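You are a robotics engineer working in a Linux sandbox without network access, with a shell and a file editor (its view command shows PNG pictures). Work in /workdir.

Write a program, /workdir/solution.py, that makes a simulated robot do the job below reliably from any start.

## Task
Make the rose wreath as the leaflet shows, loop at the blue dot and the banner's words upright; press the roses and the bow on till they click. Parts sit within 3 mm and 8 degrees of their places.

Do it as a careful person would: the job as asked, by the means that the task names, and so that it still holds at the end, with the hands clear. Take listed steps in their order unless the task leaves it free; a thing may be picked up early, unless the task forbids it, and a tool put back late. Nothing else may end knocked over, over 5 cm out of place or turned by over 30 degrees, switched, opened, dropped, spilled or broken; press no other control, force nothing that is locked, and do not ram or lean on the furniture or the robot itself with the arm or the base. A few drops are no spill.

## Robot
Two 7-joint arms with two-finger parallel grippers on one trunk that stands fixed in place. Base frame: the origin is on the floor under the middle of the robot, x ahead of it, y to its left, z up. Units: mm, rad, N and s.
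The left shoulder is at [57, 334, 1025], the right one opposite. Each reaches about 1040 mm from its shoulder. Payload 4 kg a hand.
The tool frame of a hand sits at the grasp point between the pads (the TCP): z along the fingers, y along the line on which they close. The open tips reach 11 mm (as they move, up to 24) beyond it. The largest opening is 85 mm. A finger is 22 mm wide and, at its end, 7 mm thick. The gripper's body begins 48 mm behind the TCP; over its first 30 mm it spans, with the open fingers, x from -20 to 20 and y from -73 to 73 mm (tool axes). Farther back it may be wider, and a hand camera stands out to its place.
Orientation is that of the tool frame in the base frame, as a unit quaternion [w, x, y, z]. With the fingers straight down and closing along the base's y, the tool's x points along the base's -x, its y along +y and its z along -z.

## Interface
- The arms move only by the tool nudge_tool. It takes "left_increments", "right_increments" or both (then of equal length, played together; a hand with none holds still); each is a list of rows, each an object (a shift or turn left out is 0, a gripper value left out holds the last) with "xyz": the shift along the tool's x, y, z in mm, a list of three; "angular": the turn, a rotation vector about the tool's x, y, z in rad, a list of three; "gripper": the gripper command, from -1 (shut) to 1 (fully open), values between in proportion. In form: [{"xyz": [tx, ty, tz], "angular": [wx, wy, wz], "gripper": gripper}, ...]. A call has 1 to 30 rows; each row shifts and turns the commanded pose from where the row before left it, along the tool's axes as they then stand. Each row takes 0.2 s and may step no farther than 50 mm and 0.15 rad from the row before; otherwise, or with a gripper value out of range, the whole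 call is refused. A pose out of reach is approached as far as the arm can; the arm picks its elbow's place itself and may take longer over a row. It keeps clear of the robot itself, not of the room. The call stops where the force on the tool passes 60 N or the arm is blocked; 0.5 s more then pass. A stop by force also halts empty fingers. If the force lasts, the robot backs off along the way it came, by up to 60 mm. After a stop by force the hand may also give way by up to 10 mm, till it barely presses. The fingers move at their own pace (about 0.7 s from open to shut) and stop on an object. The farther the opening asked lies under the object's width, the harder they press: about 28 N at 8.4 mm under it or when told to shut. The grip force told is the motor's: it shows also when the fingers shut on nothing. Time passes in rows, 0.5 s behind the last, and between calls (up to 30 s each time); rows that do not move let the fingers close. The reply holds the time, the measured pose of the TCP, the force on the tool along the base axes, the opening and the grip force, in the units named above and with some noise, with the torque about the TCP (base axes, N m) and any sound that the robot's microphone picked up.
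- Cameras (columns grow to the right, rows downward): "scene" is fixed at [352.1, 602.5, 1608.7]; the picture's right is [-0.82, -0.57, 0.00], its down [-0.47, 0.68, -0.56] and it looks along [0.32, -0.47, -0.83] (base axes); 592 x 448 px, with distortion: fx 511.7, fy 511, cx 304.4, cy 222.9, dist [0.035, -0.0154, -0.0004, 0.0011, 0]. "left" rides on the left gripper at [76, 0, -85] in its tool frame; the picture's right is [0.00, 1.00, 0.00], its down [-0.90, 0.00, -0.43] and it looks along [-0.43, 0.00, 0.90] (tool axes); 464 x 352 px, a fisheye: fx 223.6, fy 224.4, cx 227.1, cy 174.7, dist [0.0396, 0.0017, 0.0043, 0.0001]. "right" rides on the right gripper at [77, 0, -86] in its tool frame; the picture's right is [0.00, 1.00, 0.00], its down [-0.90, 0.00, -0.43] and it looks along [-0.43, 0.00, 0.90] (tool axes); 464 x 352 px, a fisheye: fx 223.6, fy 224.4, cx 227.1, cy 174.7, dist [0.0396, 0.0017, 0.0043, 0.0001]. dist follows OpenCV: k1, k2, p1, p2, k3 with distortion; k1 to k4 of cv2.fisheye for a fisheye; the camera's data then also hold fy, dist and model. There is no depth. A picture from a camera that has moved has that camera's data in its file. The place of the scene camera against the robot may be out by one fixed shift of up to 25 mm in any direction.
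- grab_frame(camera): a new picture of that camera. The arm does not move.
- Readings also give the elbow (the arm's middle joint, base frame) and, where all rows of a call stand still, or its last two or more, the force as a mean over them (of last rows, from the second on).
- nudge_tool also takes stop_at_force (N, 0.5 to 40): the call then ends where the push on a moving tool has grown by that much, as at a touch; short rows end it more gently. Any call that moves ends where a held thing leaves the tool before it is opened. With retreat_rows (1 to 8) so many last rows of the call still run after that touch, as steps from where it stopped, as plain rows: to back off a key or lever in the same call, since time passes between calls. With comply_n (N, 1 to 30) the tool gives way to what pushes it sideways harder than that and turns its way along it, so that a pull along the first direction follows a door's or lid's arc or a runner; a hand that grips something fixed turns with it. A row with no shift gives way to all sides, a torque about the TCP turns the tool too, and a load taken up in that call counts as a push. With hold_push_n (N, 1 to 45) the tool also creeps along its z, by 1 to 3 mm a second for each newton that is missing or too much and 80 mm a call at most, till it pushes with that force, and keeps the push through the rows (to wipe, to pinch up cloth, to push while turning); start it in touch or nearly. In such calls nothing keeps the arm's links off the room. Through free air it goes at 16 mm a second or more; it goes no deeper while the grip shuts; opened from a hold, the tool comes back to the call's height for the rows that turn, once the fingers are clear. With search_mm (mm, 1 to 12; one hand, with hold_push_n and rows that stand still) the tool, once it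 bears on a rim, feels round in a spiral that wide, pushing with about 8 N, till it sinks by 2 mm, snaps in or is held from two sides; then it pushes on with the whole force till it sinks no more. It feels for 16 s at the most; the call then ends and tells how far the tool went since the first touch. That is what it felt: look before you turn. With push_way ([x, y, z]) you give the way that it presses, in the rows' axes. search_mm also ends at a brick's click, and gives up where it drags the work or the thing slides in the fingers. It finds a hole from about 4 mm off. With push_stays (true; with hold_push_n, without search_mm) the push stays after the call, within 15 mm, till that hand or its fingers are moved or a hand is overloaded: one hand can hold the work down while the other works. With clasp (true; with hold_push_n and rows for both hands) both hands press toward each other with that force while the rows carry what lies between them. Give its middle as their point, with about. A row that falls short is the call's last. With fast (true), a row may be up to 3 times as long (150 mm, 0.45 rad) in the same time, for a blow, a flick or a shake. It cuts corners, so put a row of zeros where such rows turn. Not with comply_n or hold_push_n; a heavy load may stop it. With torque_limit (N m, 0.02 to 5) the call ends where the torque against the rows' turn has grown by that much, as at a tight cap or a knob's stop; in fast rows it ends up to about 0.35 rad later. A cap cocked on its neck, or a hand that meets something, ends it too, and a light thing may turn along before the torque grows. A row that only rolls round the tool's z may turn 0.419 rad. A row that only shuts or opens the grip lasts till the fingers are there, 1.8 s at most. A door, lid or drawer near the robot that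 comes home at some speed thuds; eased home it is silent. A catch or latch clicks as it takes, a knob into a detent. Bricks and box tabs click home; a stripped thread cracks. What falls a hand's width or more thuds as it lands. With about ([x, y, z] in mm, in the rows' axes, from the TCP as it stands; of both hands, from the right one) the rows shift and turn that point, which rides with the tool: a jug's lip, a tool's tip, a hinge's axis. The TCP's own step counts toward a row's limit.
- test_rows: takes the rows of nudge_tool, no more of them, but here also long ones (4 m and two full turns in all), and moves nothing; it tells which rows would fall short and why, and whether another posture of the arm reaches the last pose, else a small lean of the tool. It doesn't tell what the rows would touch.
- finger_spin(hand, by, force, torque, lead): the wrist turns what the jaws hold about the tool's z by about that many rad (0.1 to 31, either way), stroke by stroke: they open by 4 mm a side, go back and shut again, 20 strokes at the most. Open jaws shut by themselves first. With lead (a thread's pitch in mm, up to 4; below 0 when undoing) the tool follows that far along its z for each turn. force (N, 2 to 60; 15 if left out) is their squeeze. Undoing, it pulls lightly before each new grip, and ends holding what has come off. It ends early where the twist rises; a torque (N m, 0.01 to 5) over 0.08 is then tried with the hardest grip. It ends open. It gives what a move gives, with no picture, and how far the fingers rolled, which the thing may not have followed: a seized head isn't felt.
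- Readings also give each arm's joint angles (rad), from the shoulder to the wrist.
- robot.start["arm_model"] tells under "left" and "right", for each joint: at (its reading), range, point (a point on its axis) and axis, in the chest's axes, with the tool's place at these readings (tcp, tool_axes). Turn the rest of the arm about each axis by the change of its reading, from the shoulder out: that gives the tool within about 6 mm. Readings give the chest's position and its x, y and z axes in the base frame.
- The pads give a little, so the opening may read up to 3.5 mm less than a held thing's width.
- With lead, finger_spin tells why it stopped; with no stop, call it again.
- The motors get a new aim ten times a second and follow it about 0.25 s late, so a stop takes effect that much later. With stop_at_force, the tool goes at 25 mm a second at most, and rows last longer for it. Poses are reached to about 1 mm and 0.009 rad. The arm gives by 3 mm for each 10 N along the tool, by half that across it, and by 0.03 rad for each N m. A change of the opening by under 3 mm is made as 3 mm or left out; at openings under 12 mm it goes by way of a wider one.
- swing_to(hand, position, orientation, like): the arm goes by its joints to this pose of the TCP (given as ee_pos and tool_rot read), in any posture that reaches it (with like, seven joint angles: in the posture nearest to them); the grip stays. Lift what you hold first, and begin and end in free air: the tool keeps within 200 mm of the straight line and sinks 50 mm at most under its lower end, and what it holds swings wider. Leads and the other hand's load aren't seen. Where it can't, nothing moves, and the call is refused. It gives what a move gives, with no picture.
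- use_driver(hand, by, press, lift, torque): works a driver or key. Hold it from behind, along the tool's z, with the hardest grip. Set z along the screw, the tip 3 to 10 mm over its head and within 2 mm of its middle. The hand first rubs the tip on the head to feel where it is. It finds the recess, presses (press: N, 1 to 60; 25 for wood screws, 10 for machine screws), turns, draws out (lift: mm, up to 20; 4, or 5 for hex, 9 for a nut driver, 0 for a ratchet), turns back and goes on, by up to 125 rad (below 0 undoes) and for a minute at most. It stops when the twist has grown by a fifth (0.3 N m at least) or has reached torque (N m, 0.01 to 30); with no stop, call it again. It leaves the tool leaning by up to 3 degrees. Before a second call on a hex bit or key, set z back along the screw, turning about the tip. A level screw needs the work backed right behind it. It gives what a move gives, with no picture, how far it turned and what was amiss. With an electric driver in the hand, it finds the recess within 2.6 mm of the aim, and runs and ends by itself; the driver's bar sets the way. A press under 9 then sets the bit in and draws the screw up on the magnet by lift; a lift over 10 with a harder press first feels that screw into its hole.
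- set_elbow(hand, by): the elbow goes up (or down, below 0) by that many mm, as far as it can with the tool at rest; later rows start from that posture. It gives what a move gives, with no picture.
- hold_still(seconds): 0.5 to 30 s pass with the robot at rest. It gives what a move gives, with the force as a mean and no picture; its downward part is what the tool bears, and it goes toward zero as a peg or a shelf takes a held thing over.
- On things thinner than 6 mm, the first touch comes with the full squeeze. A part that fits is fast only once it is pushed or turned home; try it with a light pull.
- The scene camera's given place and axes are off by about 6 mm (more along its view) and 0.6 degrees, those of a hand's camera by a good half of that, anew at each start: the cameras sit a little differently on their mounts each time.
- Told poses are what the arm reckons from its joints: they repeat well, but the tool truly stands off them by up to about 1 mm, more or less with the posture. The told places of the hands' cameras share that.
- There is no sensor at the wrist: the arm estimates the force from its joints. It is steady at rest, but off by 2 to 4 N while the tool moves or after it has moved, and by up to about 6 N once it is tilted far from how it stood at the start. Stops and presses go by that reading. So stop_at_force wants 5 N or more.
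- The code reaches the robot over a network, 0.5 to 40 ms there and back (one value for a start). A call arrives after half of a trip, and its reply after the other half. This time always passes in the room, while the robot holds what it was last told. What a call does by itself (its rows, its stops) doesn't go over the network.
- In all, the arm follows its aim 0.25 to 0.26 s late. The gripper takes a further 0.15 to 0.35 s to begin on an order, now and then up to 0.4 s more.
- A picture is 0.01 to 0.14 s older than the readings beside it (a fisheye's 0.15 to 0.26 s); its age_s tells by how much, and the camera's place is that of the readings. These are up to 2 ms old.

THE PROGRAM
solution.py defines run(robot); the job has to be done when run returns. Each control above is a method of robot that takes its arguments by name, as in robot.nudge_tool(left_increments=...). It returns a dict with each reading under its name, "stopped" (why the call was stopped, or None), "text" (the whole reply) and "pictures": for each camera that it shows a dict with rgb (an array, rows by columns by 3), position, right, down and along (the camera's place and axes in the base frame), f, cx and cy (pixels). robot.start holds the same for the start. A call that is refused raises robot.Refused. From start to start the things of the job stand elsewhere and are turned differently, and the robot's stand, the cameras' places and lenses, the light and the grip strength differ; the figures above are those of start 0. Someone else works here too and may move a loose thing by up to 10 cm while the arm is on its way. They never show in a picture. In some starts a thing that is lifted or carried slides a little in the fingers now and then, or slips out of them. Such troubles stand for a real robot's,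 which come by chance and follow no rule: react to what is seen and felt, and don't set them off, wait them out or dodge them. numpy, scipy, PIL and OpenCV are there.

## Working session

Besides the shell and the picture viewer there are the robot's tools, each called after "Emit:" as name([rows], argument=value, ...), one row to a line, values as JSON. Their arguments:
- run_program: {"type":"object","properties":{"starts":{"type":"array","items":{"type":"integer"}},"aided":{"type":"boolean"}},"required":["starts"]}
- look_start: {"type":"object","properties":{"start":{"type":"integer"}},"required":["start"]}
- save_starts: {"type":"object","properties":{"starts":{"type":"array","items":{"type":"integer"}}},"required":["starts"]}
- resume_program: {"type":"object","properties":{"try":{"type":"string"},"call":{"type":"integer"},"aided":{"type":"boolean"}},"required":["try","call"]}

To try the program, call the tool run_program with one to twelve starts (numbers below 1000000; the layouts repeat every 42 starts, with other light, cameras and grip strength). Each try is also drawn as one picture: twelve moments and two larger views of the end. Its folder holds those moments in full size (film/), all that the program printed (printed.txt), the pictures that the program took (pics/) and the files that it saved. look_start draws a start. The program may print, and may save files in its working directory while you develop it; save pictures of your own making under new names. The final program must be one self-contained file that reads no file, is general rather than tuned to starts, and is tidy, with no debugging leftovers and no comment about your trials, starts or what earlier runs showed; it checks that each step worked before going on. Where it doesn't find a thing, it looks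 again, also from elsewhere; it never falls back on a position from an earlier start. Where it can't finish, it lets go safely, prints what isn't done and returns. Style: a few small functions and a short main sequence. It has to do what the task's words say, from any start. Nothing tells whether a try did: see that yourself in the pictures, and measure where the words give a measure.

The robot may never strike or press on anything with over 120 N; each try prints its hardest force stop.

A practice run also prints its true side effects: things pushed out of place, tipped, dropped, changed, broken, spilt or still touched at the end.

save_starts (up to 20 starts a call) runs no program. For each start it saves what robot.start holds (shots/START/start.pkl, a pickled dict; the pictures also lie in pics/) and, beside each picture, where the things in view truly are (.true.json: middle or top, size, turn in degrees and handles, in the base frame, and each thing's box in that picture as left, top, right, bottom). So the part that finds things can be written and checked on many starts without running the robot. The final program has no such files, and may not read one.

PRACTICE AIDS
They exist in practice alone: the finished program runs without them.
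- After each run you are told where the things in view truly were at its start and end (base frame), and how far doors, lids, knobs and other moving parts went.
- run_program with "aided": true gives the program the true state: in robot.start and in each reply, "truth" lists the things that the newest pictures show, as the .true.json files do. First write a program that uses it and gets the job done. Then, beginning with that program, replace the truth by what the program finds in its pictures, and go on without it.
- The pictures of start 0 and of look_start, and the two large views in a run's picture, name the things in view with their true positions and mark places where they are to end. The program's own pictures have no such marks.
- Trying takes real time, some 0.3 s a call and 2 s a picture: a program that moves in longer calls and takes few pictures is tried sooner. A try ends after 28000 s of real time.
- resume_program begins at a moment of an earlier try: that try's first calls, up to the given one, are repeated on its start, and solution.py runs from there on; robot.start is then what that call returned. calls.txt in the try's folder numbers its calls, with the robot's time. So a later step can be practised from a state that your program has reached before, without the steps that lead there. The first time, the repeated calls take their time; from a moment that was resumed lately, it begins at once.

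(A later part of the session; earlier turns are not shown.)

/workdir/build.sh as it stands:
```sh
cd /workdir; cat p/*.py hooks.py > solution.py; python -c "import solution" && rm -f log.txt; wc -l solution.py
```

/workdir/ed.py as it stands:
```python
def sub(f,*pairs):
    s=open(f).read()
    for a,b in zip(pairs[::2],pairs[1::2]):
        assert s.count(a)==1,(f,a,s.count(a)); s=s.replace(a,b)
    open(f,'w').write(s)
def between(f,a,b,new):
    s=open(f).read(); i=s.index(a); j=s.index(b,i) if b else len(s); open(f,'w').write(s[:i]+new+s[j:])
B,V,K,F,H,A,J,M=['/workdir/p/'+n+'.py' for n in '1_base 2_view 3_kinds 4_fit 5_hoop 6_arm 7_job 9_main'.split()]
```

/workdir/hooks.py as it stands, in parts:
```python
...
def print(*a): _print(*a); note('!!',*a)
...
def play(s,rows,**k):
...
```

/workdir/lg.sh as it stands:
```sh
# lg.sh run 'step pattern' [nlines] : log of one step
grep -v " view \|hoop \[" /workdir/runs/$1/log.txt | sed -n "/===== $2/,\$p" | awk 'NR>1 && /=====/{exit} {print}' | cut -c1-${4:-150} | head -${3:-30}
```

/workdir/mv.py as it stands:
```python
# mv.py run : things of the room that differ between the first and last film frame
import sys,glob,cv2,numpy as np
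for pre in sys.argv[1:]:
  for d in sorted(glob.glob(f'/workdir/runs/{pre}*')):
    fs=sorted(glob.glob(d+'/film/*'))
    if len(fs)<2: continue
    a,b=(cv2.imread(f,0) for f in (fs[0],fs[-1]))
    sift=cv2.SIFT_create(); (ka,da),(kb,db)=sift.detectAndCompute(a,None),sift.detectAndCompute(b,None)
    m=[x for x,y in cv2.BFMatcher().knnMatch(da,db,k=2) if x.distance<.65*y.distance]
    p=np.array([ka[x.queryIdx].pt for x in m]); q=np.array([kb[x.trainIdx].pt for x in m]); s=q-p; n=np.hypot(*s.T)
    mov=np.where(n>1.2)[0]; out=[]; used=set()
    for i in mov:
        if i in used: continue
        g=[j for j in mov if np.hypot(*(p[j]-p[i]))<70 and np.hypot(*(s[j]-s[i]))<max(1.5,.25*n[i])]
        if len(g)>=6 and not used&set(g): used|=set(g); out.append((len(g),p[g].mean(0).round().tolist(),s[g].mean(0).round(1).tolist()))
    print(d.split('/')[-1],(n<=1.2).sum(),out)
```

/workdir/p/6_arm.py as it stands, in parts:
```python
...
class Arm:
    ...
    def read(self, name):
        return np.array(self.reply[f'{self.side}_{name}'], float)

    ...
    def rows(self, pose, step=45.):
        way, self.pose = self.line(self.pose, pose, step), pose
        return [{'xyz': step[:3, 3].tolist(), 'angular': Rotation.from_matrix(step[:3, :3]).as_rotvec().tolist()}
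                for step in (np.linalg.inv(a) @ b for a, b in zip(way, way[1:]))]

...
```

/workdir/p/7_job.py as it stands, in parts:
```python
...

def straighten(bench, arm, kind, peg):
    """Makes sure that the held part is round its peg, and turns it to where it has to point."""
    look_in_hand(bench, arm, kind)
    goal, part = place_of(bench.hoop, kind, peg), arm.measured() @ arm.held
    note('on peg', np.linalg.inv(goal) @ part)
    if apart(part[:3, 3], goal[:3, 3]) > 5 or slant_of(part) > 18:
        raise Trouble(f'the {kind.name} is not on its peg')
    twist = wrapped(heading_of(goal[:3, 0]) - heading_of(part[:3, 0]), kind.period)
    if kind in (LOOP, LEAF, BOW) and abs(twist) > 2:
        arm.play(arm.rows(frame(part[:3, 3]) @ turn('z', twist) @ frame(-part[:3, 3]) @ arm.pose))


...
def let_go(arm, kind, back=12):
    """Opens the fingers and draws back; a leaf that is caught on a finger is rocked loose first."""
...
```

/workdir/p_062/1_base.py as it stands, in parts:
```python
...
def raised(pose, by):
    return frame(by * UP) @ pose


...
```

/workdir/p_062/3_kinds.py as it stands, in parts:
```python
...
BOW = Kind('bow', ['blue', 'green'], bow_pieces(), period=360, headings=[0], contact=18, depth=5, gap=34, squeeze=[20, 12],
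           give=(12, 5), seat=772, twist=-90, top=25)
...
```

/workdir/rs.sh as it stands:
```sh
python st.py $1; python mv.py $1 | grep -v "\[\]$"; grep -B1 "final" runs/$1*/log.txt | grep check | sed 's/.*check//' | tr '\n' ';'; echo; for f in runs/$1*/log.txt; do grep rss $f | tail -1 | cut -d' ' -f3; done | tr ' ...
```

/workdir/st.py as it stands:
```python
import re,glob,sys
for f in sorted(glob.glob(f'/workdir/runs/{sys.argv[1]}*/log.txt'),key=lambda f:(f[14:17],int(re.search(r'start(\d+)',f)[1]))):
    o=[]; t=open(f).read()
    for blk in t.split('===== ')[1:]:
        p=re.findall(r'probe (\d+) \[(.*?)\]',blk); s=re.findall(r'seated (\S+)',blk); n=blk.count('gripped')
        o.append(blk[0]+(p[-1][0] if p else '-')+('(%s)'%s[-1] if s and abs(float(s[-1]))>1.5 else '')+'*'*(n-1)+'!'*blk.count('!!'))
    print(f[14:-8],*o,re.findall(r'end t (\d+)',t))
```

```bash
cd /workdir; grep -v "view\|peg" runs/069*/log.txt | cut -c1-120; cat > t61.py <<'E'
import glob,re
for f in sorted(glob.glob('runs/06[1-7]*/log.txt')+glob.glob('runs/059*/log.txt')):
    t=open(f).read()
    if '===== bow' not in t: continue
    t=t[t.index('===== bow'):]
    for m in re.finditer(r'seated (\S+) .*\n.*view \d+ right \[.*\] \[(\S+) (\S+) (\S+)\]\n.*\n.*on peg <\S+ \S+ (\S+)\|.*\n(?:.*\n){1,2}?.*check <.*\|(\S+) ',t):
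        print(f[5:17],*m.groups())
E
python t61.py | sort -k7 -n | awk '{printf "%s lag %s tilt %s,%s z %s -> %s\n",$1,$2,$4,$5,$6,$7}' | head -50
```

```text
c0 held [713.6 17.4 813.5] [-1.4 0.9 3.7] 15.90
c1 check <-0.3 2.1 1.5|-0.2 -0.2 0.0> 0.06
c2 raised [712.9 16.9 814.3] [-1.3 0.7 1.1] 15.90
c3 check <0.6 1.6 1.5|-0.3 -0.3 -0.1> 0.07
c4 open [712.9 16.9 814.4] [-1.5 0.6 1.0] 34.40
c5 check <0.2 2.2 1.5|0.6 -0.3 -0.1> 0.06
c6 back [713.7 12.9 826.2] [-1.2 0.0 0.8] 34.40
c7 check <0.1 2.2 1.5|0.3 -0.2 -0.1> 0.05
c8 up [713.1 12.7 851.4] [-0.7 1.1 0.6] 34.40
c9 check <0.3 1.8 1.5|0.2 -0.1 -0.0> 0.05
c9 rss 112
c9 end t 1032.20
062_start288 lag 0.83 tilt 21.5,0.1 z 2.9 -> -9.3
067_start304 lag 1.53 tilt 21.7,-1.9 z 3.7 -> -8.9
067_start304 lag 1.42 tilt 20.7,-1.3 z 3.3 -> -8.7
067_start304 lag 1.22 tilt 20.0,-1.2 z 2.8 -> -8.6
067_start304 lag 1.47 tilt 21.3,-1.5 z 3.4 -> -8.6
067_start304 lag 1.42 tilt 21.0,-1.4 z 3.5 -> -8.5
067_start304 lag 1.29 tilt 11.5,-1.4 z 3.1 -> -7.0
061_start267 lag 0.42 tilt 11.8,-1.4 z 2.4 -> -6.7
067_start332 lag 1.76 tilt 17.9,-1.1 z 4.0 -> -6.7
059_start244 lag 0.44 tilt 12.9,-1.3 z 2.5 -> -6.3
062_start292 lag 0.79 tilt 12.0,-1.5 z 2.8 -> -4.7
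065_start297 lag 1.17 tilt 9.8,-4.0 z 2.8 -> -4.2
067_start300 lag 0.94 tilt 16.6,-2.3 z 3.5 -> -4.0
061_start262 lag 0.88 tilt 11.6,-2.1 z 2.9 -> -3.8
062_start279 lag 0.82 tilt 1.2,-1.9 z 2.9 -> -3.4
067_start301 lag 0.00 tilt 12.6,-2.8 z 2.3 -> -3.4
061_start264 lag 0.15 tilt 13.0,1.3 z 2.2 -> -3.2
059_start210 lag 2.14 tilt 7.6,-5.1 z 4.1 -> -3.1
067_start302 lag 0.77 tilt 11.6,-2.2 z 3.1 -> -3.1
061_start267 lag 1.36 tilt 16.7,-1.6 z 3.7 -> -2.5
059_start227 lag -0.30 tilt 9.6,-2.6 z 2.3 -> -2.4
065_start298 lag 0.33 tilt 11.6,-0.7 z 1.9 -> -2.4
067_start332 lag 1.70 tilt 17.0,-2.9 z 3.2 -> -2.3
062_start263 lag 0.52 tilt 10.1,-1.4 z 2.5 -> -2.1
059_start249 lag 0.60 tilt 8.9,1.1 z 2.6 -> -1.7
063_start288 lag 1.28 tilt 21.3,-0.4 z 3.3 -> -1.7
067_start304 lag 1.31 tilt 19.0,-0.5 z 3.4 -> -1.6
059_start244 lag 1.20 tilt 15.3,-0.9 z 3.0 -> -1.4
067_start303 lag 0.56 tilt 1.4,-1.7 z 2.4 -> -1.1
061_start253 lag 0.44 tilt 1.5,-1.6 z 2.4 -> -1.0
066_start299 lag 0.38 tilt 1.6,2.0 z 2.1 -> -1.0
066_start335 lag 0.53 tilt 2.1,1.4 z 2.4 -> -0.9
067_start294 lag 1.18 tilt 17.2,-1.8 z 3.6 -> -0.9
062_start273 lag 0.00 tilt 21.4,0.8 z 2.5 -> -0.7
059_start234 lag 1.40 tilt 0.9,-1.4 z 3.9 -> -0.5
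061_start260 lag -0.70 tilt 4.6,0.2 z 2.1 -> -0.5
065_start296 lag 0.80 tilt 0.6,1.3 z 2.6 -> -0.5
065_start327 lag 0.43 tilt 0.8,-2.5 z 2.2 -> -0.5
061_start266 lag 0.20 tilt 6.4,2.5 z 1.5 -> -0.3
067_start295 lag 0.57 tilt 1.8,-3.1 z 2.4 -> -0.3
059_start247 lag 0.60 tilt 0.7,-0.1 z 2.5 -> -0.2
065_start312 lag -0.09 tilt 0.2,-0.0 z 2.0 -> -0.2
061_start268 lag 1.00 tilt 2.6,1.1 z 2.5 -> -0.1
062_start284 lag 0.65 tilt 0.5,1.3 z 2.7 -> -0.1
065_start307 lag 0.18 tilt 11.9,0.8 z 2.2 -> -0.1
065_start329 lag 0.83 tilt 1.1,0.2 z 2.8 -> -0.1
062_start274 lag -0.04 tilt 1.4,0.5 z 2.1 -> -0.0
065_start320 lag -0.10 tilt 5.8,-1.1 z 2.1 -> 0.0
065_start322 lag 0.17 tilt 10.0,-0.5 z 2.1 -> 0.0
059_start241 lag -0.19 tilt 4.4,0.2 z 2.1 -> 0.1
```

```bash
cd /workdir; python - <<'E'
from ed import *
sub(J,'''        straighten(bench, arm, kind, peg)
    let_go(arm, kind)
''','''        straighten(bench, arm, kind, peg)
    if kind is BOW:  # a finger that rested on one of its tails would turn it while opening
        arm.play(arm.rows(raised(arm.pose, 3)) + [{}])
    let_go(arm, kind)
''')
E
sh build.sh; sh lg.sh 067_start301 'bow 0' 400 200 | grep -v "pinch\|tries\|first\| peg \[" | awk '/plan/{p=$0;next} /gripped/{print p} {print}' | head -40
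```

```text
1684 solution.py
c600 ===== bow 0 t 845.80
c600 rss 220
c618    event stopped in row 2 (right hand): the held thing left the tool; the commanded pose is now the measured one None 
c605 plan bow <710.3 -303.2 756.0|87.3 -0.0 0.0> 0.05 True 9.39 12 0.00 34 [-272.7 -5.0 0.2]
c621 gripped 16.40 6.20
c623    event stopped in row 5 (right hand): the held thing left the tool; the commanded pose is now the measured one None 
c623 !! Peg 0: the right arm was stopped: stopped in row 5 (right hand): the held thing left the tool; the commanded pose is now the measured one.
c631 check <0.4 6.5 1.5|-1.3 -0.8 0.0> 0.93
c643 plan bow <706.0 -293.4 760.2|101.3 -24.9 -11.6> 0.06 True 6.84 16 0.00 34 [-263.6 1.0 -5.5]
c657 gripped 17.60 8.50
c660 in hand <0.3 1.4 0.5|-0.5 21.9 4.6> 0.06
c662 in hand <-1.0 -0.2 -0.3|-1.1 4.6 0.2> 0.05
c663    event None None OOR right hand out of reach, approached as far as the arm can: row 3 (row 3: joint 4 at its end (1 is at the shoulder); short by 7.0 mm and 0.0 rad)[-0.737, 0.257, -0.515, 1.75
c663 !! Peg 0: the right arm did not get to [705.  58. 826.].
c664 set down <576.6 -204.2 756.1|-106.3 -0.4 1.1> [-105.1 -0.9 4.4]
c666    event stopped in row 10 (right hand): the force on the tool changed by as much as was asked; the commanded pose now lies on the row's line, as far along as the tool got None 
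c673 check <-0.6 5.6 1.5|2.1 -1.4 -0.2> 0.93
c685 plan bow <576.1 -201.4 756.0|-105.0 0.0 0.0> 0.06 True 4.04 20 0.00 34 [-105.0 14.5 -3.9]
c701 gripped 16.00 5.70
c704 in hand <-4.7 -0.1 0.3|0.6 3.1 0.1> 0.03
c707 probe 0 [0.0 0.0 0.0] 3.70 [-1.8 -1.1 4.4] 5.80
c710 probe 1 [0.2 1.5 0.1] 4.10 [-1.7 -0.8 3.4] 6.10
c714 probe 2 [1.4 0.5 0.3] 3.96 [-2.7 -1.7 3.1] 5.60
c719 probe 3 [1.1 -0.9 0.2] 3.90 [-2.3 -1.4 2.5] 5.90
c724 probe 4 [-0.2 -1.5 -0.1] -1.00 [-1.2 -0.4 -1.0] 5.80
c725 seated 0.00 [-0.6 -0.9 -0.2]
c726 in hand <0.2 -0.3 0.5|-0.2 -0.8 -0.7> 0.06
c726 on peg <0.4 -1.7 2.3|-0.1 -0.2 0.3>
c729 check <0.1 -1.0 1.5|-3.4 -0.1 0.1> 0.05
c732    event None snap 
c732 press 7 1.55 [-4.5 -2.5 9.6] True
c738 check <-0.2 0.7 1.5|-3.5 0.0 0.0> 0.04
c738 final True
c740 rss 232
c740 end t 1075.00
```

Emit:
run_program(starts=[304,305,306,308,309,310,311,314])

```text
start 304: the program ran to its end; ended at 952 s after 674 calls; force stops 0; side effects: none; picture: runs/070_start304/film.png
truly, at the start (base frame, mm): wreath hoop middle [677.0, 21.0, 765.0], turned -89.0 degrees; greeting banner middle [777.0, 302.0, 769.0], turned -90.0 degrees; hanging loop middle [684.0, 212.0, 769.0], turned -180.0 degrees; leaf pair middle [567.0, 393.0, 768.0], turned -90.0 degrees; leaf pair middle [567.0, 301.0, 768.0], turned -90.0 degrees; leaf pair middle [568.0, 209.0, 768.0], turned -90.0 degrees; leaf pair middle [625.0, 393.0, 768.0], turned -90.0 degrees; leaf pair middle [625.0, 301.0, 768.0], turned -90.0 degrees; leaf pair middle [626.0, 209.0, 768.0], turned -90.0 degrees; leaf pair middle [683.0, 393.0, 768.0], turned -90.0 degrees; leaf pair middle [683.0, 301.0, 768.0], turned -90.0 degrees; wreath rose middle [673.0, -271.0, 774.0], turned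 -113.0 degrees; wreath rose middle [562.0, -238.0, 774.0], turned -3.0 degrees; wreath rose middle [767.0, -312.0, 774.0], turned -6.0 degrees; wreath rose middle [630.0, -451.0, 765.0], turned -50.0 degrees; wreath rose middle [696.0, -400.0, 774.0], turned 31.0 degrees
truly, at the end (base frame, mm): wreath hoop middle [598.0, -19.0, 765.0], turned -88.0 degrees; greeting banner middle [614.0, -19.0, 761.0], turned -89.0 degrees; hanging loop middle [709.0, -16.0, 765.0], turned -88.0 degrees; leaf pair middle [554.0, -100.0, 767.0], turned -98.0 degrees; leaf pair middle [617.0, -110.0, 767.0], turned -59.0 degrees; leaf pair middle [670.0, -76.0, 767.0], turned -18.0 degrees; leaf pair middle [612.0, 73.0, 767.0], turned -78.0 degrees; leaf pair middle [668.0, 42.0, 767.0], turned -119.0 degrees; leaf pair middle [550.0, 61.0, 767.0], turned -38.0 degrees; leaf pair middle [512.0, -53.0, 767.0], turned -138.0 degrees; leaf pair middle [510.0, 11.0, 767.0], turned -179.0 degrees; wreath rose middle [668.0, 43.0, 789.0], turned 170.0 degrees; wreath rose middle [612.0, 73.0, 789.0], turned 46.0 degrees; wreath rose middle [549.0, 60.0, 789.0], turned 46.0 degrees; wreath rose middle [616.0, -110.0, 789.0], turned 28.0 degrees; wreath rose middle [511.0, -53.0, 789.0], turned 68.0 degrees

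start 305: the program ran to its end; ended at 1362 s after 886 calls; force stops 0; side effects: none; picture: runs/070_start305/film.png
truly, at the start (base frame, mm): wreath hoop middle [587.0, 11.0, 765.0], turned -95.0 degrees; greeting banner middle [646.0, 297.0, 769.0], turned -91.0 degrees; hanging loop middle [550.0, 210.0, 769.0], turned 179.0 degrees; leaf pair middle [438.0, 393.0, 768.0], turned -91.0 degrees; leaf pair middle [436.0, 301.0, 768.0], turned -91.0 degrees; leaf pair middle [434.0, 209.0, 768.0], turned -91.0 degrees; leaf pair middle [496.0, 392.0, 768.0], turned -91.0 degrees; leaf pair middle [494.0, 300.0, 768.0], turned -91.0 degrees; leaf pair middle [492.0, 208.0, 768.0], turned -91.0 degrees; leaf pair middle [554.0, 391.0, 768.0], turned -91.0 degrees; leaf pair middle [552.0, 299.0, 768.0], turned -91.0 degrees; wreath rose middle [547.0, -365.0, 774.0], turned 9.0 degrees; wreath rose middle [400.0, -197.0, 774.0], turned -63.0 degrees; wreath rose middle [639.0, -300.0, 774.0], turned -92.0 degrees; wreath rose middle [400.0, -431.0, 774.0], turned 90.0 degrees; wreath rose middle [529.0, -453.0, 765.0], turned -116.0 degrees
truly, at the end (base frame, mm): wreath hoop middle [586.0, 9.0, 765.0], turned -95.0 degrees; greeting banner middle [602.0, 7.0, 761.0], turned -95.0 degrees; hanging loop middle [698.0, 0.0, 765.0], turned -95.0 degrees; leaf pair middle [534.0, -68.0, 767.0], turned -104.0 degrees; leaf pair middle [652.0, -56.0, 767.0], turned -25.0 degrees; leaf pair middle [596.0, -84.0, 767.0], turned -64.0 degrees; leaf pair middle [497.0, -16.0, 767.0], turned -144.0 degrees; leaf pair middle [662.0, 63.0, 767.0], turned 55.0 degrees; leaf pair middle [547.0, 92.0, 767.0], turned -45.0 degrees; leaf pair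 middle [502.0, 47.0, 767.0], turned -5.0 degrees; wreath rose middle [662.0, 63.0, 789.0], turned 41.0 degrees; wreath rose middle [610.0, 99.0, 789.0], turned -120.0 degrees; wreath rose middle [546.0, 92.0, 789.0], turned 7.0 degrees; wreath rose middle [595.0, -84.0, 789.0], turned 138.0 degrees; wreath rose middle [497.0, -16.0, 789.0], turned -20.0 degrees; wreath rose middle [534.0, -68.0, 789.0], turned 3.0 degrees
Peg 5: the left arm was stopped: stopped in row 5 (left hand): the held thing left the tool; the commanded pose is now the measured one.
Peg 3: the right arm was stopped: stopped in row 7 (right hand): the held thing left the tool; the commanded pose is now the measured one.

start 306: the program ran to its end; ended at 1229 s after 808 calls; force stops 0; side effects: none; picture: runs/070_start306/film.png
truly, at the start (base frame, mm): wreath hoop middle [637.0, -35.0, 765.0], turned -87.0 degrees; greeting banner middle [735.0, 255.0, 769.0], turned -90.0 degrees; hanging loop middle [641.0, 166.0, 769.0], turned 180.0 degrees; leaf pair middle [525.0, 347.0, 768.0], turned -90.0 degrees; leaf pair middle [525.0, 255.0, 768.0], turned -90.0 degrees; leaf pair middle [525.0, 163.0, 768.0], turned -90.0 degrees; leaf pair middle [583.0, 347.0, 768.0], turned -90.0 degrees; leaf pair middle [583.0, 255.0, 768.0], turned -90.0 degrees; leaf pair middle [583.0, 163.0, 768.0], turned -90.0 degrees; leaf pair middle [641.0, 347.0, 768.0], turned -90.0 degrees; leaf pair middle [641.0, 255.0, 768.0], turned -90.0 degrees; wreath rose middle [602.0, -321.0, 774.0], turned -6.0 degrees; wreath rose middle [536.0, -193.0, 765.0], turned 28.0 degrees; wreath rose middle [687.0, -331.0, 774.0], turned -106.0 degrees; wreath rose middle [513.0, -471.0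, 774.0], turned 0.0 degrees; wreath rose middle [615.0, -506.0, 765.0], turned -166.0 degrees
truly, at the end (base frame, mm): wreath hoop middle [621.0, -32.0, 765.0], turned -86.0 degrees; greeting banner middle [637.0, -31.0, 761.0], turned -85.0 degrees; hanging loop middle [733.0, -24.0, 765.0], turned -85.0 degrees; leaf pair middle [697.0, -86.0, 767.0], turned -14.0 degrees; leaf pair middle [644.0, -122.0, 767.0], turned -55.0 degrees; leaf pair middle [581.0, -116.0, 767.0], turned -95.0 degrees; leaf pair middle [630.0, 61.0, 767.0], turned -76.0 degrees; leaf pair middle [537.0, -71.0, 767.0], turned -135.0 degrees; leaf pair middle [532.0, -7.0, 767.0], turned -175.0 degrees; leaf pair middle [569.0, 44.0, 767.0], turned -35.0 degrees; leaf pair middle [688.0, 33.0, 767.0], turned -115.0 degrees; wreath rose middle [687.0, 33.0, 789.0], turned -141.0 degrees; wreath rose middle [536.0, -71.0, 789.0], turned 40.0 degrees; wreath rose middle [568.0, 44.0, 789.0], turned -85.0 degrees; wreath rose middle [644.0, -123.0, 789.0], turned -7.0 degrees; wreath rose middle [630.0, 60.0, 789.0], turned -57.0 degrees
Peg 1: the right arm was stopped: stopped in row 7 (right hand): the held thing left the tool; the commanded pose is now the measured one.
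Peg 3: the right arm was stopped: stopped in row 5 (right hand): the held thing left the tool; the commanded pose is now the measured one.

start 308: the program ran to its end; ended at 901 s after 651 calls; force stops 0; side effects: none; picture: runs/070_start308/film.png
truly, at the start (base frame, mm): wreath hoop middle [605.0, -97.0, 765.0], turned -86.0 degrees; greeting banner middle [681.0, 196.0, 769.0], turned -94.0 degrees; hanging loop middle [580.0, 114.0, 769.0], turned 176.0 degrees; leaf pair middle [478.0, 303.0, 768.0], turned -94.0 degrees; leaf pair middle [471.0, 211.0, 768.0], turned -94.0 degrees; leaf pair middle [465.0, 119.0, 768.0], turned -94.0 degrees; leaf pair middle [536.0, 298.0, 768.0], turned -94.0 degrees; leaf pair middle [529.0, 207.0, 768.0], turned -94.0 degrees; leaf pair middle [522.0, 115.0, 768.0], turned -94.0 degrees; leaf pair middle [593.0, 294.0, 768.0], turned -94.0 degrees; leaf pair middle [587.0, 203.0, 768.0], turned -94.0 degrees; wreath rose middle [616.0, -337.0, 774.0], turned 64.0 degrees; wreath rose middle [548.0, -259.0, 774.0], turned -89.0 degrees; wreath rose middle [709.0, -387.0, 774.0], turned -145.0 degrees; wreath rose middle [499.0, -551.0, 766.0], turned -170.0 degrees; wreath rose middle [567.0, -505.0, 774.0], turned -131.0 degrees
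truly, at the end (base frame, mm): wreath hoop middle [588.0, -93.0, 765.0], turned -85.0 degrees; greeting banner middle [604.0, -91.0, 761.0], turned -85.0 degrees; hanging loop middle [699.0, -83.0, 765.0], turned -85.0 degrees; leaf pair middle [504.0, -133.0, 767.0], turned -135.0 degrees; leaf pair middle [535.0, -17.0, 767.0], turned -35.0 degrees; leaf pair middle [654.0, -27.0, 767.0], turned -115.0 degrees; leaf pair middle [665.0, -146.0, 767.0], turned -15.0 degrees; leaf pair middle [612.0, -183.0, 767.0], turned -55.0 degrees; leaf pair middle [549.0, -178.0, 767.0], turned -95.0 degrees; leaf pair middle [597.0, 0.0, 767.0], turned -75.0 degrees; leaf pair middle [498.0, -69.0, 767.0], turned -175.0 degrees; wreath rose middle [654.0, -27.0, 789.0], turned 93.0 degrees; wreath rose middle [596.0, 0.0, 789.0], turned -67.0 degrees; wreath rose middle [665.0, -146.0, 789.0], turned -124.0 degrees; wreath rose middle [613.0, -183.0, 789.0], turned -77.0 degrees; wreath rose middle [504.0, -132.0, 789.0], turned -95.0 degrees

start 309: the program ran to its end; ended at 928 s after 662 calls; force stops 0; side effects: none; picture: runs/070_start309/film.png
truly, at the start (base frame, mm): wreath hoop middle [732.0, -32.0, 765.0], turned -89.0 degrees; greeting banner middle [785.0, 255.0, 769.0], turned -90.0 degrees; hanging loop middle [691.0, 166.0, 769.0], turned 180.0 degrees; leaf pair middle [575.0, 347.0, 768.0], turned -90.0 degrees; leaf pair middle [575.0, 255.0, 768.0], turned -90.0 degrees; leaf pair middle [575.0, 163.0, 768.0], turned -90.0 degrees; leaf pair middle [633.0, 347.0, 768.0], turned -90.0 degrees; leaf pair middle [633.0, 255.0, 768.0], turned -90.0 degrees; leaf pair middle [633.0, 163.0, 768.0], turned -90.0 degrees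; leaf pair middle [691.0, 347.0, 768.0], turned -90.0 degrees; leaf pair middle [691.0, 255.0, 768.0], turned -90.0 degrees; wreath rose middle [751.0, -353.0, 774.0], turned 178.0 degrees; wreath rose middle [559.0, -283.0, 774.0], turned 129.0 degrees; wreath rose middle [850.0, -372.0, 774.0], turned -123.0 degrees; wreath rose middle [589.0, -483.0, 768.0], turned -114.0 degrees; wreath rose middle [698.0, -430.0, 774.0], turned -94.0 degrees
truly, at the end (base frame, mm): wreath hoop middle [620.0, -33.0, 765.0], turned -89.0 degrees; greeting banner middle [636.0, -32.0, 761.0], turned -89.0 degrees; hanging loop middle [731.0, -30.0, 765.0], turned -89.0 degrees; leaf pair middle [575.0, -114.0, 767.0], turned -99.0 degrees; leaf pair middle [690.0, 28.0, 767.0], turned -119.0 degrees; leaf pair middle [533.0, -66.0, 767.0], turned -139.0 degrees; leaf pair middle [692.0, -90.0, 767.0], turned -19.0 degrees; leaf pair middle [638.0, -124.0, 767.0], turned -59.0 degrees; leaf pair middle [531.0, -2.0, 767.0], turned -179.0 degrees; leaf pair middle [572.0, 47.0, 767.0], turned -38.0 degrees; leaf pair middle [634.0, 59.0, 767.0], turned -78.0 degrees; wreath rose middle [690.0, 29.0, 789.0], turned -139.0 degrees; wreath rose middle [533.0, -66.0, 789.0], turned 156.0 degrees; wreath rose middle [692.0, -91.0, 789.0], turned -101.0 degrees; wreath rose middle [637.0, -124.0, 789.0], turned -63.0 degrees; wreath rose middle [634.0, 59.0, 789.0], turned -56.0 degrees

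start 310: the program ran to its end; ended at 862 s after 608 calls; force stops 0; side effects: none; picture: runs/070_start310/film.png
truly, at the start (base frame, mm): wreath hoop middle [669.0, -78.0, 765.0], turned -86.0 degrees; greeting banner middle [792.0, 215.0, 769.0], turned -87.0 degrees; hanging loop middle [703.0, 121.0, 769.0], turned -177.0 degrees; leaf pair middle [577.0, 294.0, 768.0], turned -87.0 degrees; leaf pair middle [582.0, 203.0, 768.0], turned -87.0 degrees; leaf pair middle [587.0, 111.0, 768.0], turned -87.0 degrees; leaf pair middle [634.0, 298.0, 768.0], turned -87.0 degrees; leaf pair middle [640.0, 206.0, 768.0], turned -87.0 degrees; leaf pair middle [645.0, 114.0, 768.0], turned -87.0 degrees; leaf pair middle [692.0, 301.0, 768.0], turned -87.0 degrees; leaf pair middle [698.0, 209.0, 768.0], turned -87.0 degrees; wreath rose middle [723.0, -330.0, 774.0], turned 144.0 degrees; wreath rose middle [596.0, -285.0, 774.0], turned -142.0 degrees; wreath rose middle [849.0, -393.0, 774.0], turned 0.0 degrees; wreath rose middle [607.0, -480.0, 774.0], turned -92.0 degrees; wreath rose middle [706.0, -500.0, 774.0], turned -61.0 degrees
truly, at the end (base frame, mm): wreath hoop middle [604.0, -77.0, 765.0], turned -85.0 degrees; greeting banner middle [620.0, -76.0, 761.0], turned -85.0 degrees; hanging loop middle [715.0, -68.0, 765.0], turned -85.0 degrees; leaf pair middle [551.0, -1.0, 767.0], turned -35.0 degrees; leaf pair middle [514.0, -53.0, 767.0], turned -175.0 degrees; leaf pair middle [627.0, -167.0, 767.0], turned -55.0 degrees; leaf pair middle [519.0, -117.0, 767.0], turned -135.0 degrees; leaf pair middle [564.0, -161.0, 767.0], turned -95.0 degrees; leaf pair middle [680.0, -130.0, 767.0], turned -15.0 degrees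; leaf pair middle [670.0, -12.0, 767.0], turned -115.0 degrees; leaf pair middle [612.0, 15.0, 767.0], turned -75.0 degrees; wreath rose middle [670.0, -12.0, 789.0], turned 165.0 degrees; wreath rose middle [612.0, 15.0, 789.0], turned -128.0 degrees; wreath rose middle [680.0, -131.0, 789.0], turned 18.0 degrees; wreath rose middle [514.0, -53.0, 789.0], turned -110.0 degrees; wreath rose middle [519.0, -116.0, 789.0], turned -56.0 degrees

start 311: the program ran to its end; ended at 902 s after 627 calls; force stops 0; side effects: none; picture: runs/070_start311/film.png
truly, at the start (base frame, mm): wreath hoop middle [578.0, 70.0, 765.0], turned -92.0 degrees; greeting banner middle [635.0, 355.0, 769.0], turned -90.0 degrees; hanging loop middle [541.0, 266.0, 769.0], turned 180.0 degrees; leaf pair middle [425.0, 447.0, 768.0], turned -90.0 degrees; leaf pair middle [425.0, 355.0, 768.0], turned -90.0 degrees; leaf pair middle [425.0, 263.0, 768.0], turned -90.0 degrees; leaf pair middle [483.0, 447.0, 768.0], turned -90.0 degrees; leaf pair middle [483.0, 355.0, 768.0], turned -90.0 degrees; leaf pair middle [483.0, 263.0, 768.0], turned -90.0 degrees; leaf pair middle [541.0, 447.0, 768.0], turned -90.0 degrees; leaf pair middle [541.0, 355.0, 768.0], turned -90.0 degrees; wreath rose middle [487.0, -181.0, 774.0], turned -104.0 degrees; wreath rose middle [437.0, -110.0, 774.0], turned 94.0 degrees; wreath rose middle [610.0, -249.0, 774.0], turned -99.0 degrees; wreath rose middle [462.0, -299.0, 774.0], turned -15.0 degrees; wreath rose middle [544.0, -276.0, 774.0], turned -104.0 degrees
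truly, at the end (base frame, mm): wreath hoop middle [576.0, 69.0, 765.0], turned -91.0 degrees; greeting banner middle [592.0, 68.0, 761.0], turned -91.0 degrees; hanging loop middle [687.0, 66.0, 765.0], turned -91.0 degrees; leaf pair middle [488.0, 39.0, 767.0], turned -142.0 degrees; leaf pair middle [489.0, 102.0, 767.0], turned -2.0 degrees; leaf pair middle [645.0, 7.0, 767.0], turned -20.0 degrees; leaf pair middle [531.0, 150.0, 767.0], turned -40.0 degrees; leaf pair middle [649.0, 126.0, 767.0], turned 58.0 degrees; leaf pair middle [594.0, 160.0, 767.0], turned 99.0 degrees; leaf pair middle [590.0, -23.0, 767.0], turned -61.0 degrees; leaf pair middle [527.0, -11.0, 767.0], turned 79.0 degrees; wreath rose middle [648.0, 126.0, 789.0], turned 173.0 degrees; wreath rose middle [594.0, 160.0, 789.0], turned 110.0 degrees; wreath rose middle [645.0, 7.0, 789.0], turned -77.0 degrees; wreath rose middle [590.0, -23.0, 789.0], turned 29.0 degrees; wreath rose middle [488.0, 39.0, 789.0], turned -75.0 degrees

start 314: the program ran to its end; ended at 836 s after 605 calls; force stops 0; side effects: none; picture: runs/070_start314/film.png
truly, at the start (base frame, mm): wreath hoop middle [634.0, 70.0, 765.0], turned -94.0 degrees; greeting banner middle [685.0, 355.0, 769.0], turned -90.0 degrees; hanging loop middle [591.0, 266.0, 769.0], turned 180.0 degrees; leaf pair middle [475.0, 447.0, 768.0], turned -90.0 degrees; leaf pair middle [475.0, 355.0, 768.0], turned -90.0 degrees; leaf pair middle [475.0, 263.0, 768.0], turned -90.0 degrees; leaf pair middle [533.0, 447.0, 768.0], turned -90.0 degrees; leaf pair middle [533.0, 355.0, 768.0], turned -90.0 degrees; leaf pair middle [533.0, 263.0, 768.0], turned -90.0 degrees; leaf pair middle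 [591.0, 447.0, 768.0], turned -90.0 degrees; leaf pair middle [591.0, 355.0, 768.0], turned -90.0 degrees; wreath rose middle [595.0, -211.0, 774.0], turned 103.0 degrees; wreath rose middle [499.0, -111.0, 774.0], turned -24.0 degrees; wreath rose middle [727.0, -225.0, 774.0], turned -147.0 degrees; wreath rose middle [437.0, -386.0, 768.0], turned -78.0 degrees; wreath rose middle [590.0, -340.0, 774.0], turned -37.0 degrees
truly, at the end (base frame, mm): wreath hoop middle [609.0, 69.0, 765.0], turned -93.0 degrees; greeting banner middle [625.0, 69.0, 761.0], turned -93.0 degrees; hanging loop middle [720.0, 62.0, 765.0], turned -94.0 degrees; leaf pair middle [558.0, -8.0, 767.0], turned -103.0 degrees; leaf pair middle [620.0, -23.0, 767.0], turned -64.0 degrees; leaf pair middle [677.0, 6.0, 767.0], turned -23.0 degrees; leaf pair middle [683.0, 124.0, 767.0], turned -123.0 degrees; leaf pair middle [631.0, 160.0, 767.0], turned -83.0 degrees; leaf pair middle [567.0, 152.0, 767.0], turned -42.0 degrees; leaf pair middle [524.0, 106.0, 767.0], turned -3.0 degrees; leaf pair middle [520.0, 43.0, 767.0], turned -143.0 degrees; wreath rose middle [684.0, 124.0, 789.0], turned 7.0 degrees; wreath rose middle [520.0, 43.0, 789.0], turned -12.0 degrees; wreath rose middle [568.0, 152.0, 789.0], turned -108.0 degrees; wreath rose middle [620.0, -23.0, 789.0], turned -28.0 degrees; wreath rose middle [631.0, 160.0, 789.0], turned -7.0 degrees
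```

```bash
cd /workdir; sh rs.sh 070
```

```text
070_start304 b0 l0 l0 l3 l0 l0 l0 l0 l4 l0 w0 w0 p0 p0 y0 y0 r0 r0* b0* ['951']
070_start305 b3 l0 l3 l0 l0 l0 l0*! l0 l0 l0 w1 w0 p1 p0* y1******! y0 r0 r0 b0** ['1361']
070_start306 b0 l0 l0 l0 l0 l0 l4 l0 l0 l3 w0**! w0 p0* p0* y1*! y0 r0 r0 b0* ['1229']
070_start308 b0 l2 l2 l0 l0 l0 l0 l0 l0 l0 w3 w0 p4 p0 y0 y0 r0 r0* b0 ['901']
070_start309 b0 l0 l0 l0 l4 l0 l0 l0 l3 l0 w0 w0 p0 p0 y0 y0 r0 r0 b0* ['928']
070_start310 b0 l0 l0 l0 l0 l0 l0 l0 l0 l0 w0 w0 p0 p0 y0 y0 r0 r0 b0* ['861']
070_start311 b0 l0 l0 l0 l0 l0 l0 l0 l0 l0 w0 w1 p0 p0 y0 y0 r0 r0 b0** ['902']
070_start314 b0 l0 l0 l0 l0 l0 l0 l0 l0 l0 w0 w2 p0 p0 y0 y0 r0 r0 b0* ['836']
 <-0.2 0.5 1.5|0.5 -0.2 -0.1> 0.04; <-0.0 0.0 1.5|0.1 -0.1 0.0> 0.04; <-0.0 0.6 1.5|-0.4 -0.1 -0.0> 0.04; <-0.7 1.0 1.5|0.7 0.2 -0.1> 0.04; <0.1 0.7 1.5|-0.1 -0.1 0.0> 0.04; <1.3 0.7 1.5|-1.3 -0.3 -0.1> 0.05; <0.5 0.4 1.5|0.4 0.1 -0.0> 0.04; <-0.2 0.3 1.5|-0.7 0.1 0.0> 0.04;
235 234 233 234 208 208 215 208 
```

```bash
cd /workdir && ls && wc -l p/*.py && cat build.sh && cat hooks.py
```

```text
base0.py
bowhull.npy
build.sh
cal.pkl
cal32.pkl
cal32b.pkl
calib0.py
cam.py
crops.py
data.py
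dev.py
ed.py
ex.py
exp2.py
exp_tail.py
exp_w.py
fitbow.py
hooks.py
hull.py
lf.py
lg.sh
mkexp.sh
mkx.py
mont.py
mv.py
o1.txt
o2.txt
ov.py
p
p_045
p_046
p_048
p_057
p_062
pics
pl.sh
reach.py
rs.sh
runs
shots
solution.py
src
st.py
start0
t1.py
t10.py
t11.py
t12.py
t13.py
t14.py
t15.py
t16.py
t17.py
t18.py
t19.py
t2.py
t20.py
t21.py
t22.py
t23.py
t24.py
t25.py
t26.py
t27.py
t28.py
t29.py
t3.py
t30.py
t31.py
t32.py
t33.py
t34.py
t35.py
t36.py
t37.py
t38.py
t39.py
t4.py
t40.py
t41.py
t42.py
t43.py
t44.py
t45.py
t46.py
t47.py
t48.py
t49.py
t5.py
t50.py
t51.py
t52.py
t53.py
t54.py
t55.py
t56.py
t57.py
t58.py
t6.py
t60.py
t61.py
t7.py
t8.py
t9.py
tab.py
v
vf.py
views.bin
vv.py
x1.py
x2.py
x3.py
  107 p/1_base.py
  140 p/2_view.py
   82 p/3_kinds.py
  190 p/4_fit.py
  148 p/5_hoop.py
  198 p/6_arm.py
  734 p/7_job.py
   15 p/9_main.py
 1614 total
cd /workdir; cat p/*.py hooks.py > solution.py; python -c "import solution" && rm -f log.txt; wc -l solution.py


# ---- development hooks
import pickle, sys, traceback
_LOG=open('log.txt','w'); _REC=[]; _R=[None]; _N=[0]; _T=[0]
def _f(a):
    if isinstance(a,np.ndarray) and a.shape==(4,4):
        return '<%.1f %.1f %.1f|%.1f %.1f %.1f>'%(*a[:3,3],*Rotation.from_matrix(a[:3,:3]).as_euler('ZYX',degrees=True))
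    if isinstance(a,np.ndarray) and a.ndim: return '['+' '.join('%.1f'%v for v in a.ravel())+']'
    if isinstance(a,(float,np.floating,np.ndarray)): return '%.2f'%a
    return str(a)
def note(*a): _LOG.write('c%d '%_N[0]+' '.join(map(_f,a))+'\n'); _LOG.flush()
_print=print
def print(*a): _print(*a); note('!!',*a)
class _Robot:
    def __init__(s,r): s.r=r; s.start=r.start; s.Refused=r.Refused; s.pic=0
    def __getattr__(s,n):
        def f(**k):
            _N[0]+=1; r=getattr(s.r,n)(**k); _R[0]=r; _T[0]=r.get('time',_T[0])
            if n!='grab_frame' and n!='test_rows' and (r.get('stopped') or 'heard' in r or 'out of reach' in r['text']): note('   event',r.get('stopped'),r.get('heard'),('OOR '+' '.join(l for l in r['text'].split('\n') if 'out of reach' in l)[:400]+str(r['left_joint angles'])+str(r['right_joint angles']))*('out of reach' in r['text']))
            return r
        return f
_VIEWS=[]
_PNG=open('views.bin','wb')
def _stash(b): at=_PNG.tell(); _PNG.write(b.tobytes()); _PNG.flush(); return at,b.size
_look=Arm.look
def look(s):
    v=_look(s); v.n=len(_VIEWS); p=_R[0]['pictures'][s.side]
    _VIEWS.append(dict(pic=dict(p,rgb=_stash(cv2.imencode('.png',p['rgb'])[1])),opening=v.opening,error=s.error,gains=s.gains,side=s.side,truth=_R[0].get('truth'),call=_N[0])); note('   view',v.n,s.side,v.tool[:3,3],s.angles(v.tool)); return v
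Arm.look=look
_fit=fit
def fit(kind,views,pose,slack,*a):
    r=_fit(kind,views,pose,slack,*a); _REC.append((sys._getframe(1).f_code.co_name,kind.name,[v.n for v in views],pose,slack,r,_N[0])); return r
_fh=fit_hoop
def fit_hoop(views,hoop,*a,**k):
    r=_fh(views,hoop,*a,**k); note('hoop',[v.n for v in views],r[0],r[1]); return r
_put=put_on
def put_on(bench,kind,peg):
    if kind is BOW:
        bench.done.pop(); note('final',is_on(bench,bench.right,kind,peg)); bench.done.append((kind,peg))
_B=[None]
_run=run
import os
FROM=10
DROP=0.0
LIFT=0
ONLY=()
if ONLY: STEPS[:]=[s for s in STEPS if s[0] in ONLY or s[0] is BANNER]
_lifted=set()
_dice=np.random.default_rng()
_play=Arm.play
def play(s,rows,**k):
    fn=sys._getframe(2).f_code.co_name, sys._getframe(3).f_code.co_name
    if DROP and fn==('travel','line_up') and len(rows)>8 and s.holding() and _dice.random()<DROP:
        n=int(_dice.integers(max(2,len(rows)//3),len(rows)-1)); op=float(s.read('opening'))+14
        rows=[dict(r) for r in rows[:n+1]]; rows[max(0,n-2)]['gripper']=op/42.5-1
        _play(s,rows); s.pose=s.measured(); s.reply=dict(s.reply,stopped='TEST DROP'); return False
    if LIFT and sys._getframe(1).f_code.co_name=='go' and fn[0]=='take' and s.holding() and len(_B[0].done)>=FROM and len(_B[0].done) not in _lifted:
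        _lifted.add(len(_B[0].done))
        if _dice.random()<LIFT or len(_B[0].done)==18:
            op=float(s.read('opening'))+14; d=_dice.normal(0,7,2).tolist()
            _play(s,rows[:-2]+[{'xyz':d+[0.]},{},{'gripper':op/42.5-1},{},{}]); s.pose=s.measured(); s.reply=dict(s.reply,stopped='TEST DROP'); return False
    return _play(s,rows,**k)
Arm.play=play
def run(robot):
    try: _run(_Robot(robot))
    except Exception: _print(traceback.format_exc()[-900:]); note('!! CRASH',traceback.format_exc())
    import resource; note('rss',resource.getrusage(0).ru_maxrss//1024); note('end t',_T[0])
    pickle.dump(dict(views=_VIEWS,fits=_REC,sky=_B[0] and _B[0].skyline.height,hoop=_B[0] and _B[0].hoop),open('rec.pkl','wb'))
```

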